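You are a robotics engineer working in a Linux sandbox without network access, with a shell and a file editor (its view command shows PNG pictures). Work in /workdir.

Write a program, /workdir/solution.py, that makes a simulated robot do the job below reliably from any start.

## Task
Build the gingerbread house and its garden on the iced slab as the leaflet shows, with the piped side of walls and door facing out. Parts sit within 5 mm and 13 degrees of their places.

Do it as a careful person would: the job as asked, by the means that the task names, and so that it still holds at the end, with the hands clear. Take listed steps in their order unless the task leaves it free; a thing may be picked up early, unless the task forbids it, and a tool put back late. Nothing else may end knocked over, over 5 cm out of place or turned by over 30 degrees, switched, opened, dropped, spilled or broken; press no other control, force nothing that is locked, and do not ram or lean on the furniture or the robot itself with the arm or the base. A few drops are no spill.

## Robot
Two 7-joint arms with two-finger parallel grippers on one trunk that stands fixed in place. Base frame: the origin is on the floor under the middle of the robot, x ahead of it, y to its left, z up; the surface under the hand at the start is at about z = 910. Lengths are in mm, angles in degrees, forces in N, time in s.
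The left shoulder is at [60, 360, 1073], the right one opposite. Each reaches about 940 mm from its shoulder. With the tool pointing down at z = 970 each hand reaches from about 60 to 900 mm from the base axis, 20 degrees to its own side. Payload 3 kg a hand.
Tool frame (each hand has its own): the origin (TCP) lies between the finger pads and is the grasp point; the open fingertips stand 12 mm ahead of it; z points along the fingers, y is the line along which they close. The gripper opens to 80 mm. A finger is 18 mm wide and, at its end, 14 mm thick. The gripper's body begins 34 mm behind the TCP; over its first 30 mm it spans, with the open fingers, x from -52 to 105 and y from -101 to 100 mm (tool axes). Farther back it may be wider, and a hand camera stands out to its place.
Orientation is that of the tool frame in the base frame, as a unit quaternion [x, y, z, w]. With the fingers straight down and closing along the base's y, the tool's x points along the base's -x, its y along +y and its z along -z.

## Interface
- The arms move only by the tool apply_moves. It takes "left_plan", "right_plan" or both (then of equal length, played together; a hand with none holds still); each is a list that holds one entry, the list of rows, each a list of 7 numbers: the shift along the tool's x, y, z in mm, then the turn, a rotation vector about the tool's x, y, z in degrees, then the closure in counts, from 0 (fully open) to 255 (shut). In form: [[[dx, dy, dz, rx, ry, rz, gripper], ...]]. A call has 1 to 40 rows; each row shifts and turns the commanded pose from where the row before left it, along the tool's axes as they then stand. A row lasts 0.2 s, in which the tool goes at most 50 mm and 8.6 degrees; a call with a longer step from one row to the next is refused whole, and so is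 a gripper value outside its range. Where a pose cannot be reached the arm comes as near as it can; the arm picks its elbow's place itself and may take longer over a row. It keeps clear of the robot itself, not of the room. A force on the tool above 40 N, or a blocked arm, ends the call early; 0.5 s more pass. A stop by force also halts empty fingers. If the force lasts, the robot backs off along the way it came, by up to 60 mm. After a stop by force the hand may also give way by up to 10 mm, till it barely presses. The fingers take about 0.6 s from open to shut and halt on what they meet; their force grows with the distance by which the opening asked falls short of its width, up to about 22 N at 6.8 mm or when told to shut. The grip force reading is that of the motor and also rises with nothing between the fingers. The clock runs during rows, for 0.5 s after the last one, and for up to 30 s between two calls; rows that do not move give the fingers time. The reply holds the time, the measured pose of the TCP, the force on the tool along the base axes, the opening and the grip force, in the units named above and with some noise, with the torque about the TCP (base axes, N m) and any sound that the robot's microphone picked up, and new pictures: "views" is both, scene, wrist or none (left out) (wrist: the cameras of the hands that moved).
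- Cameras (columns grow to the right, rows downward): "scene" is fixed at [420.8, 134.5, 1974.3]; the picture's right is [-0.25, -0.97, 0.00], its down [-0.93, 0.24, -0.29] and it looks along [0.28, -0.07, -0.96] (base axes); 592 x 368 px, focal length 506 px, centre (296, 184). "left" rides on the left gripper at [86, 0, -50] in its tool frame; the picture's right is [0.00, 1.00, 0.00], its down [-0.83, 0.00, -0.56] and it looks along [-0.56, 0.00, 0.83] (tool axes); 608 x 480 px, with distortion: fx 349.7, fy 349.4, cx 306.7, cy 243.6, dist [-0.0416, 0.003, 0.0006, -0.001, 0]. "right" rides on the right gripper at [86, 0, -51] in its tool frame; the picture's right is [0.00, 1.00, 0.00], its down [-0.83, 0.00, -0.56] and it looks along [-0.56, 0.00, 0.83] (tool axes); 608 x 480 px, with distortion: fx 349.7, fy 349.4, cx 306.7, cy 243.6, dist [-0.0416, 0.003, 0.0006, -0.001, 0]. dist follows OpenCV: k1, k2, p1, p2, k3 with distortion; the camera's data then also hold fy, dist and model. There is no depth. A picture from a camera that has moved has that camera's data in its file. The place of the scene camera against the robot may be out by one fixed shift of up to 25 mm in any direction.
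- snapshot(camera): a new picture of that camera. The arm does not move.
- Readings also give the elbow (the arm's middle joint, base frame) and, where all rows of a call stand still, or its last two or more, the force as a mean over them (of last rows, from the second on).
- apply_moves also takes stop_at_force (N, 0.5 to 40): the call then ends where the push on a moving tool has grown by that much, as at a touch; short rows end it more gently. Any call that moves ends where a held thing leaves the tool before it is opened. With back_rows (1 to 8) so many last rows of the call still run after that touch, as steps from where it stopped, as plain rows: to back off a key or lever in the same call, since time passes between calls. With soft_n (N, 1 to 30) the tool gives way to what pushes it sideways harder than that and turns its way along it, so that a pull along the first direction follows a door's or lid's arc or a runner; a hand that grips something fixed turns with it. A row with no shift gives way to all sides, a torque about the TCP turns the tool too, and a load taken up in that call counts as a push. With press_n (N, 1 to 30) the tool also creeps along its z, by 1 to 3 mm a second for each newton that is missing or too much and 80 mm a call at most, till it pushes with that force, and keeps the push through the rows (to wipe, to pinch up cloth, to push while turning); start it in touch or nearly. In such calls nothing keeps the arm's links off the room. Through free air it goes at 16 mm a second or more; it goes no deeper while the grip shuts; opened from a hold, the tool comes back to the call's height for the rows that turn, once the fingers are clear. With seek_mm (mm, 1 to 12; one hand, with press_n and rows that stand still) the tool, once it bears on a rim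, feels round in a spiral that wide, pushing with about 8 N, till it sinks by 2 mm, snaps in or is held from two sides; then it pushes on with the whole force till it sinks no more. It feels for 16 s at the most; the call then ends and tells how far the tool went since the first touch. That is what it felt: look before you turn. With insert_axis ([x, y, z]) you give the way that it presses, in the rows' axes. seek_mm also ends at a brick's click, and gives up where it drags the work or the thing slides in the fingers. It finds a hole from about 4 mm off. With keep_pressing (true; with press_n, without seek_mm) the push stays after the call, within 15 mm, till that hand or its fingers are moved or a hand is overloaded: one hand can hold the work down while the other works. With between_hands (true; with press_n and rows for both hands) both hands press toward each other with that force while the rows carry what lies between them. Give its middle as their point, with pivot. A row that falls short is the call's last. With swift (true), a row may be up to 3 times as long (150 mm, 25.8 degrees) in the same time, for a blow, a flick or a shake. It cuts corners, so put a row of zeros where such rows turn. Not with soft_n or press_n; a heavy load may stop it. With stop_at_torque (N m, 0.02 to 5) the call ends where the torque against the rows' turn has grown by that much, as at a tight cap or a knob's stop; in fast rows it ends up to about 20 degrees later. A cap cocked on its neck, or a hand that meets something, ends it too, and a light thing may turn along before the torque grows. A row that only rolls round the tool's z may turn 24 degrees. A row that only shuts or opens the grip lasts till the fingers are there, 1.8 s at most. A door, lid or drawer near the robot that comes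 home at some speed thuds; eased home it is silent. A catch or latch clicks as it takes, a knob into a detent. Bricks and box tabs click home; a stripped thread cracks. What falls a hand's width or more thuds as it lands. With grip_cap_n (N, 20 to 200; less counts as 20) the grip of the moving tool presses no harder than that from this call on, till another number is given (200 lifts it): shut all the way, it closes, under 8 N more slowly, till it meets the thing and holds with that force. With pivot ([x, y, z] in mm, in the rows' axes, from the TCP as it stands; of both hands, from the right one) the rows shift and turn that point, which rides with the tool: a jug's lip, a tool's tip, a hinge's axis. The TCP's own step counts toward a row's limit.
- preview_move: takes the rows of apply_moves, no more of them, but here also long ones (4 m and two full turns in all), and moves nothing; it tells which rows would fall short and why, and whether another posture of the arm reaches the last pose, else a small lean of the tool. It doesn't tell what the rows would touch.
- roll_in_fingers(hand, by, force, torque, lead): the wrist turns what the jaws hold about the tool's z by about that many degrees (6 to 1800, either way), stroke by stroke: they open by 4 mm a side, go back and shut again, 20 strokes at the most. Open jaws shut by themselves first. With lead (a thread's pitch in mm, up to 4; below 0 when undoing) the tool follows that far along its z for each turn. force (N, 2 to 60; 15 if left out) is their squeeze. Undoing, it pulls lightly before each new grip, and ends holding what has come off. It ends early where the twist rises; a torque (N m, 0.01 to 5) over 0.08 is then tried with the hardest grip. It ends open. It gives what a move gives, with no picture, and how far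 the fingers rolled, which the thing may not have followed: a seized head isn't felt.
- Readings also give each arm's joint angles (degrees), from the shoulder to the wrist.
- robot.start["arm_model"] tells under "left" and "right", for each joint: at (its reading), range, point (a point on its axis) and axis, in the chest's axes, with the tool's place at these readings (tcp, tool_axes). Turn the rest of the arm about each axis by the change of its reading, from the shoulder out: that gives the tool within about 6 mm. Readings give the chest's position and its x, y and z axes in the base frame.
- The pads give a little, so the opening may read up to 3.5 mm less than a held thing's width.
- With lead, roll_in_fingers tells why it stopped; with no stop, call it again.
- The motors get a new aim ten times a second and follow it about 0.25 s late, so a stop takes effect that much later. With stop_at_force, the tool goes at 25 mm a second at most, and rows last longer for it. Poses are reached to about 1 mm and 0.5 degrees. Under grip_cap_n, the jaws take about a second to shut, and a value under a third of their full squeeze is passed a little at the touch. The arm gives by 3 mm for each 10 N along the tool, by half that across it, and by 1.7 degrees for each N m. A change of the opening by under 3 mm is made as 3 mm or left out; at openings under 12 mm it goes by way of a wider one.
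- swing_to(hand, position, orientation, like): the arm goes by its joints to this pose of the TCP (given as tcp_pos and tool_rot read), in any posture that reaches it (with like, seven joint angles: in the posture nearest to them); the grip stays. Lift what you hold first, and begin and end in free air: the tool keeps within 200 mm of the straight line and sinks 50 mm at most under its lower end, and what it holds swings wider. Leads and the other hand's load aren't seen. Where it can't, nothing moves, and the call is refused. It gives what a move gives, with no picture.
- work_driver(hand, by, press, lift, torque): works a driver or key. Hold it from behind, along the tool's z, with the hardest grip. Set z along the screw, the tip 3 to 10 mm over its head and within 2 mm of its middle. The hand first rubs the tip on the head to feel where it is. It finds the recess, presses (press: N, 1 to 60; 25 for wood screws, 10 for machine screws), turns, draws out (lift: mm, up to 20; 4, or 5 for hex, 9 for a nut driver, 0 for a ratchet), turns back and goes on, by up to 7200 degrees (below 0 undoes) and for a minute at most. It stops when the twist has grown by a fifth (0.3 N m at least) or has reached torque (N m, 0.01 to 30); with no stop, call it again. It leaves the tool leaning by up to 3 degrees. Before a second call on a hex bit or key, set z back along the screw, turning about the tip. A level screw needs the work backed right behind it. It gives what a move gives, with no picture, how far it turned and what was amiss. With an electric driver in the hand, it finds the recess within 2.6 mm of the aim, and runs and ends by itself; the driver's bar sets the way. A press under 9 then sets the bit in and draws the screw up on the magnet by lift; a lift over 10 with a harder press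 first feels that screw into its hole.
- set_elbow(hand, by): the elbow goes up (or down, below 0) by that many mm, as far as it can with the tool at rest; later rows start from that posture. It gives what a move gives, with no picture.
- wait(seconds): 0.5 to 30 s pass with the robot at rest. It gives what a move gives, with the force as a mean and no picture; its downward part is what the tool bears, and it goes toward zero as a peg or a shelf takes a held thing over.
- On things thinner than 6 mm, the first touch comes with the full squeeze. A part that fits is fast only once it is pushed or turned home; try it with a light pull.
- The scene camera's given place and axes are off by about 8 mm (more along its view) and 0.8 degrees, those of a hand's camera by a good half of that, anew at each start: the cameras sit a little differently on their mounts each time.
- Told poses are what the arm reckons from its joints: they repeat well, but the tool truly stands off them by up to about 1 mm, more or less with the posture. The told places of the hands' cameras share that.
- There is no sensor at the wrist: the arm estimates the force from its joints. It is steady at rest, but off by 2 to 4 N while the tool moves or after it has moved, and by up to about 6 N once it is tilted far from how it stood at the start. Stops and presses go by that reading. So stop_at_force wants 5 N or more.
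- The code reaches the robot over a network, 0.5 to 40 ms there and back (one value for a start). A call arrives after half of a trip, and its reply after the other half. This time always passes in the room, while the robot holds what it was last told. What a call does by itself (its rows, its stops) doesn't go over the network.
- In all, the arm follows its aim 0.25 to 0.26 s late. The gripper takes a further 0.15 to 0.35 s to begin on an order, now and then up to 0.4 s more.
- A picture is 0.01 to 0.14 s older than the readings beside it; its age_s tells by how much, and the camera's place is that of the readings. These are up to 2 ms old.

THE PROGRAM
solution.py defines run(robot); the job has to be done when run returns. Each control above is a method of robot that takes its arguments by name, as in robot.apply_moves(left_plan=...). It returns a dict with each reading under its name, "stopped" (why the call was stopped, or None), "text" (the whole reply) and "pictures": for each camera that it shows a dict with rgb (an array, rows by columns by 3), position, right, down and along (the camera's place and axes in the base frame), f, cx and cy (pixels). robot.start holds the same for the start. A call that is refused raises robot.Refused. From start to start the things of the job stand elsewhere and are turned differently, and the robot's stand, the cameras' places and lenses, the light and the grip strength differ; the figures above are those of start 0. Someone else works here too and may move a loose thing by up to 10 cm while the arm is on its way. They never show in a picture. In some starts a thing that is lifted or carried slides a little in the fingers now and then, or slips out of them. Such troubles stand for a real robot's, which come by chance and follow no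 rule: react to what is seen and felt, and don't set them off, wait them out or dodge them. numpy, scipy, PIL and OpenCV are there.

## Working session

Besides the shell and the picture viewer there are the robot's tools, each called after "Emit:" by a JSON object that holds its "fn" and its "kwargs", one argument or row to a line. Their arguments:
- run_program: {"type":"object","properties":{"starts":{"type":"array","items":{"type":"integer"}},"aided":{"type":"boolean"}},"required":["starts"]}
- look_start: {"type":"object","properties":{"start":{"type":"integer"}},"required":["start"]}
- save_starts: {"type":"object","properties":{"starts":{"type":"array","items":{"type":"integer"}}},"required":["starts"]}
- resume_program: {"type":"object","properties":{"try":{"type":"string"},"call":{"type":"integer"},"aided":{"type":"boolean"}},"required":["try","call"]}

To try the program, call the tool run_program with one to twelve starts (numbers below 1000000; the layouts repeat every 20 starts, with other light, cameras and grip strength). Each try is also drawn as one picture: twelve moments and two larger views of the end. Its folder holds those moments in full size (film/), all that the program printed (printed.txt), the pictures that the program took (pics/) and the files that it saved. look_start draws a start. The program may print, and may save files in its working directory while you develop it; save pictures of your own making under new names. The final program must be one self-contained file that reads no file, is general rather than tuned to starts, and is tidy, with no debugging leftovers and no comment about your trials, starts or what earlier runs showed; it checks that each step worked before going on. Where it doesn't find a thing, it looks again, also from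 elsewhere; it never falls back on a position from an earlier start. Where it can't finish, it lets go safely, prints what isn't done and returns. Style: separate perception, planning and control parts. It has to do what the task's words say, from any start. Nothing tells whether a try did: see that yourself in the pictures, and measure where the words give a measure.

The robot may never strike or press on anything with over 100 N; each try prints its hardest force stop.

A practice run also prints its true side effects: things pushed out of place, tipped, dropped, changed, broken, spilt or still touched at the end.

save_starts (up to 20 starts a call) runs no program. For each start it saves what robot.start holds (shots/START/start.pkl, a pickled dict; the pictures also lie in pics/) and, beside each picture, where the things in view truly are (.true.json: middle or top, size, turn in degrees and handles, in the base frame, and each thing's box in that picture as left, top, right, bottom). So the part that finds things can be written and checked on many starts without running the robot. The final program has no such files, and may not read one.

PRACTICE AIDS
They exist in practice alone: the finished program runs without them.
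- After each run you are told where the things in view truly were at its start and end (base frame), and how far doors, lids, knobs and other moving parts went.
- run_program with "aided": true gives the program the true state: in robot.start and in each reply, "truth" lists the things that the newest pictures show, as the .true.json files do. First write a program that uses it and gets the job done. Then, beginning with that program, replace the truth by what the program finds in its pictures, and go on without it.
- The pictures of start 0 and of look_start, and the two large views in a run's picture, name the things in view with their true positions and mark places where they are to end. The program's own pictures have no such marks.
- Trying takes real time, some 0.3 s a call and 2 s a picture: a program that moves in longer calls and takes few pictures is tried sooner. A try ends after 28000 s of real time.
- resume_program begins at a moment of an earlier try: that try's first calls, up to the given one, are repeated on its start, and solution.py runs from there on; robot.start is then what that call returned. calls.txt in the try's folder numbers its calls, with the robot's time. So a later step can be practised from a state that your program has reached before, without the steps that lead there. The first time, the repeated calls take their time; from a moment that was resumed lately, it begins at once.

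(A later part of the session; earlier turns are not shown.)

View /workdir/pics/v1.png

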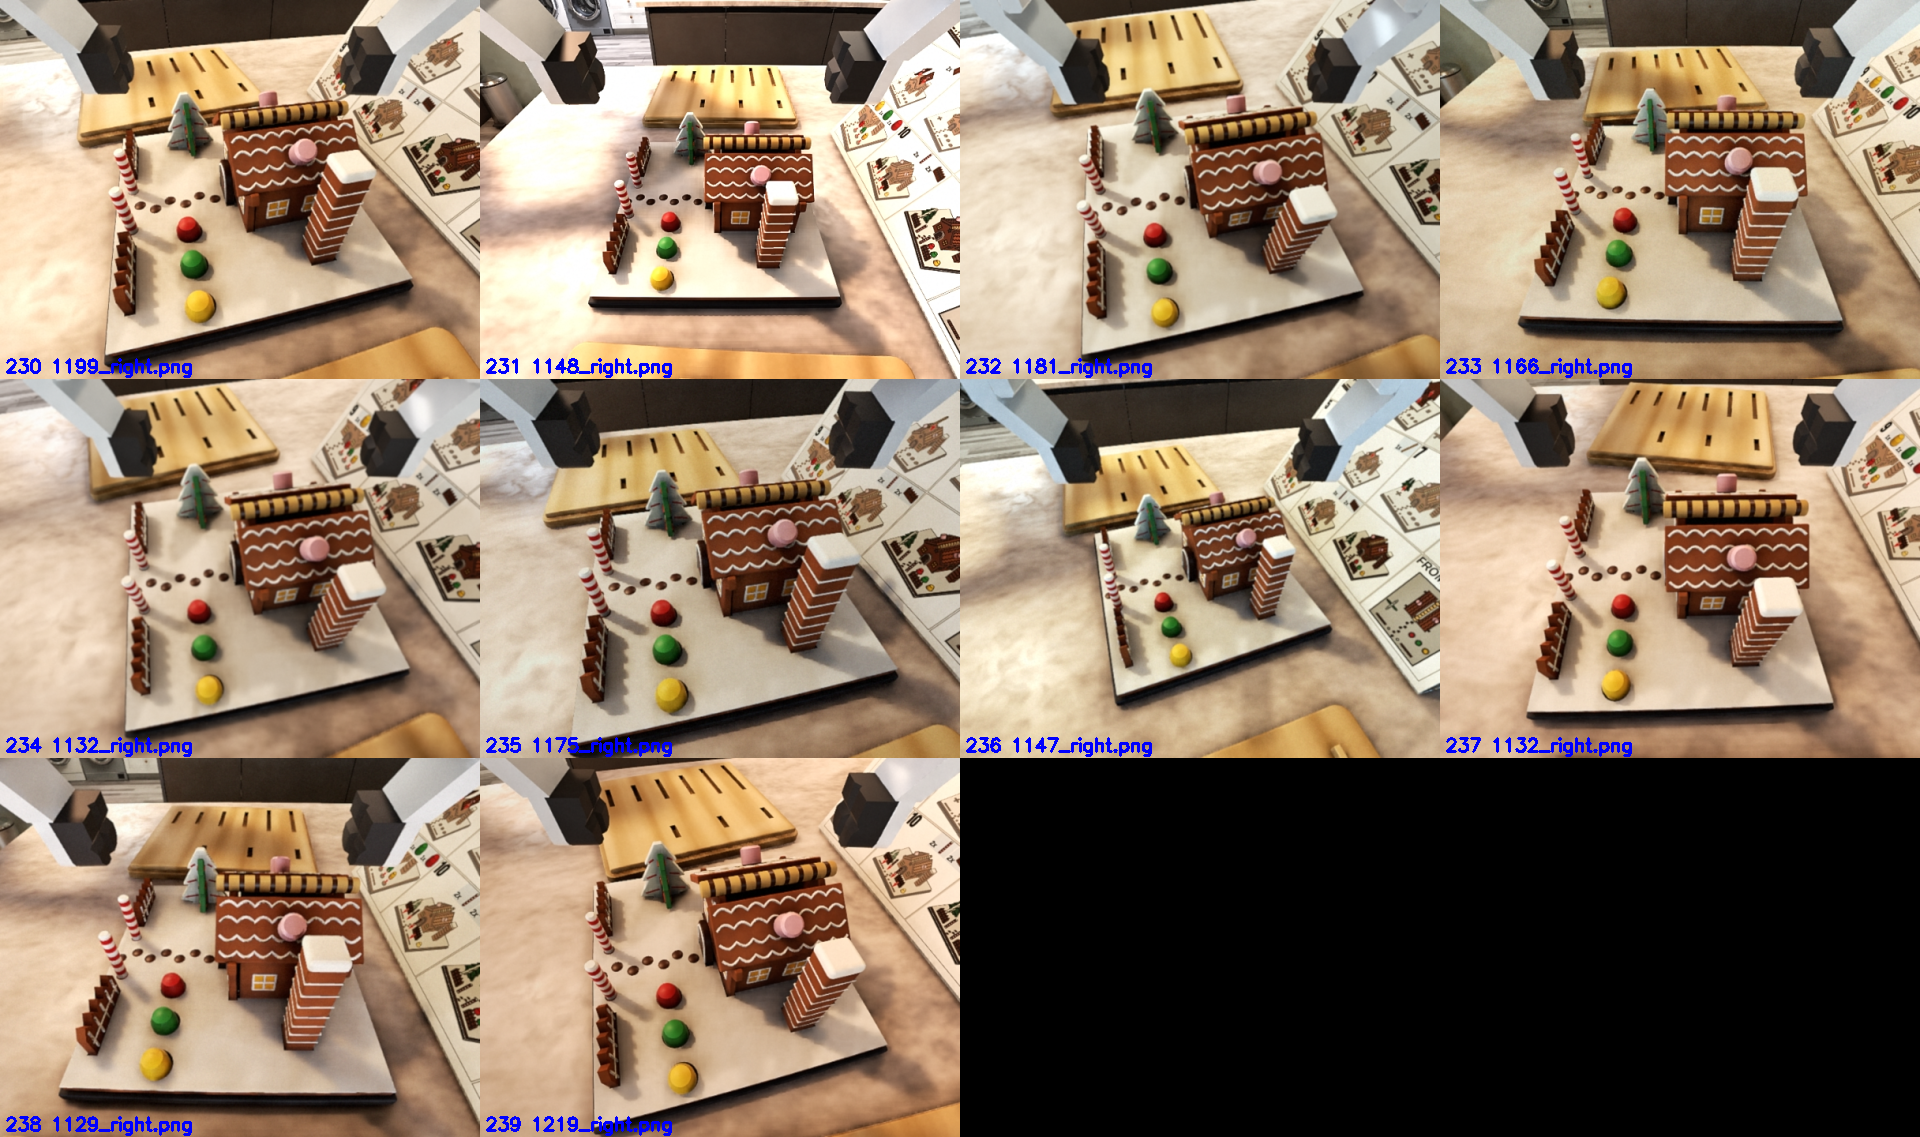

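View /workdir/pics/v2.png

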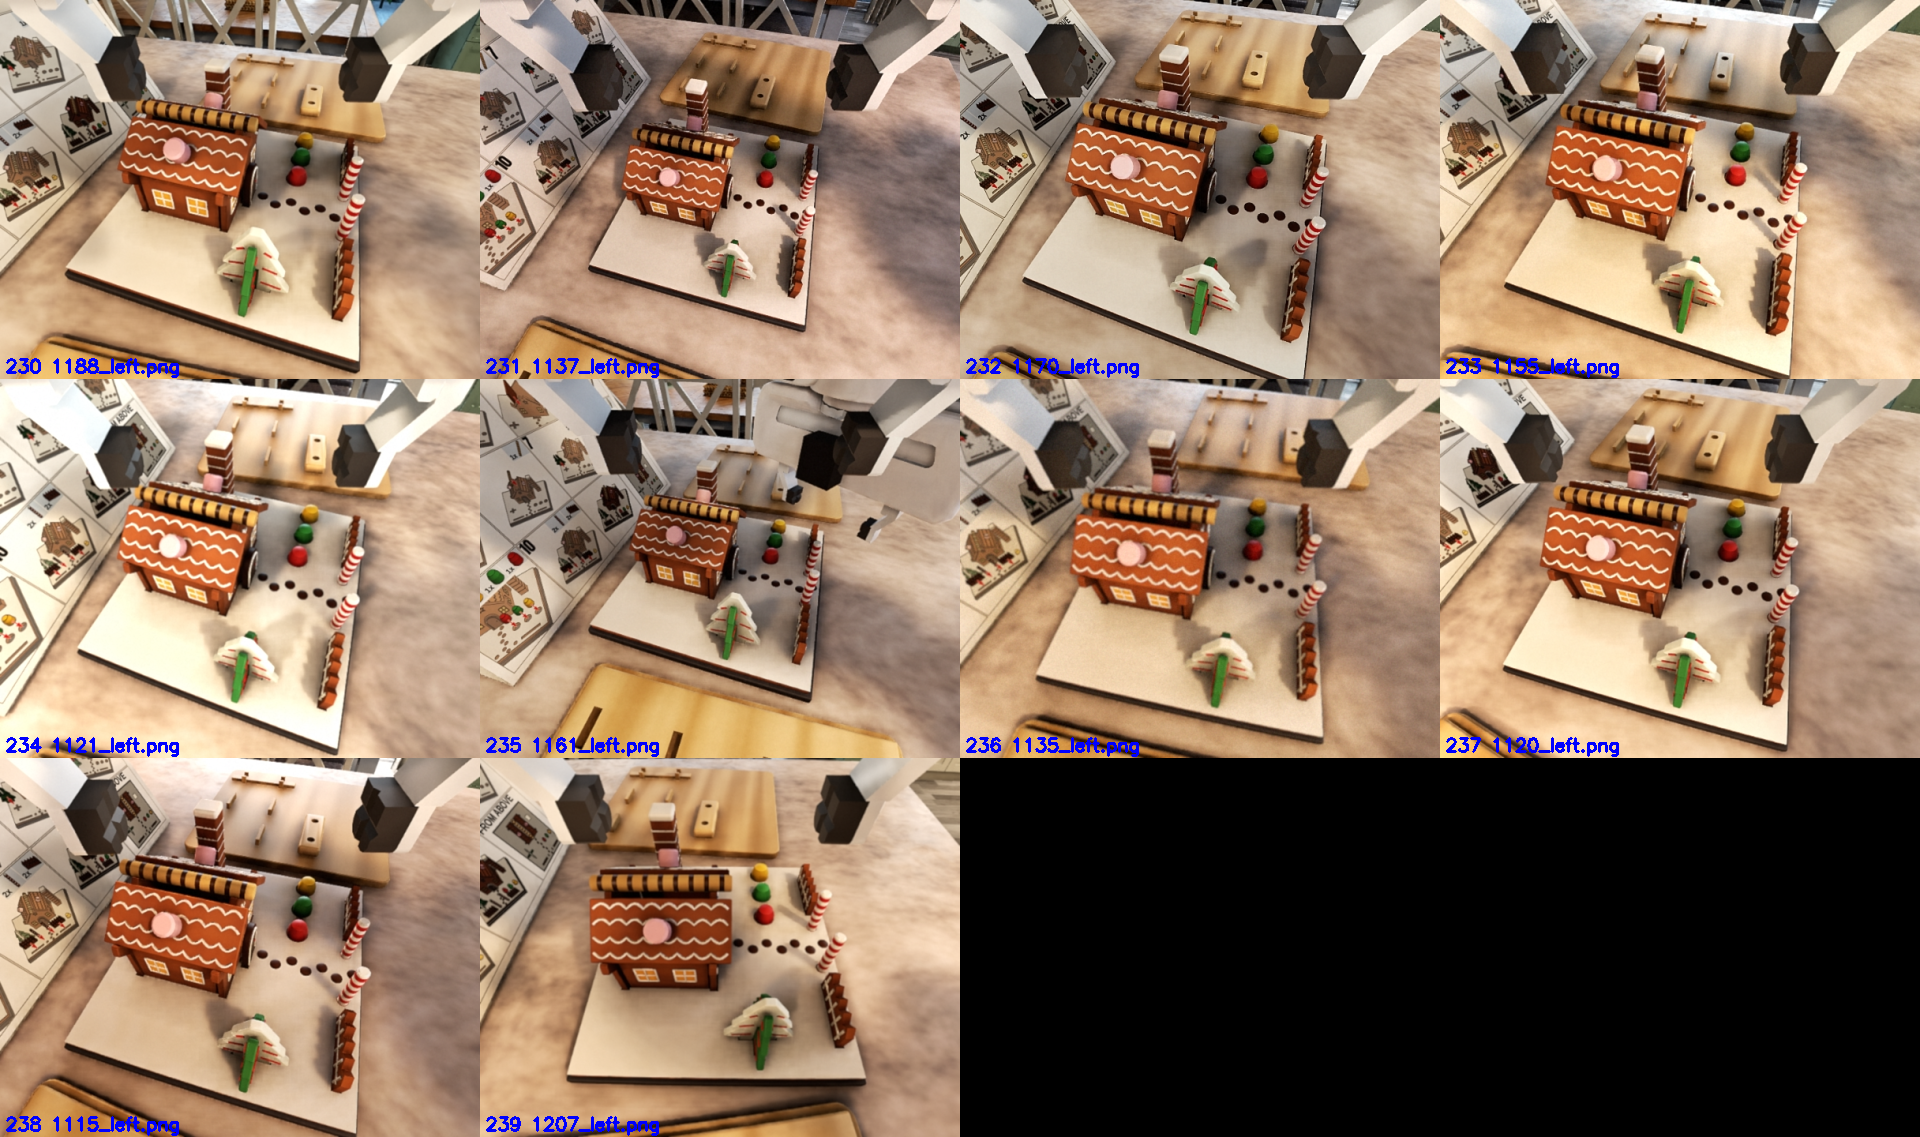

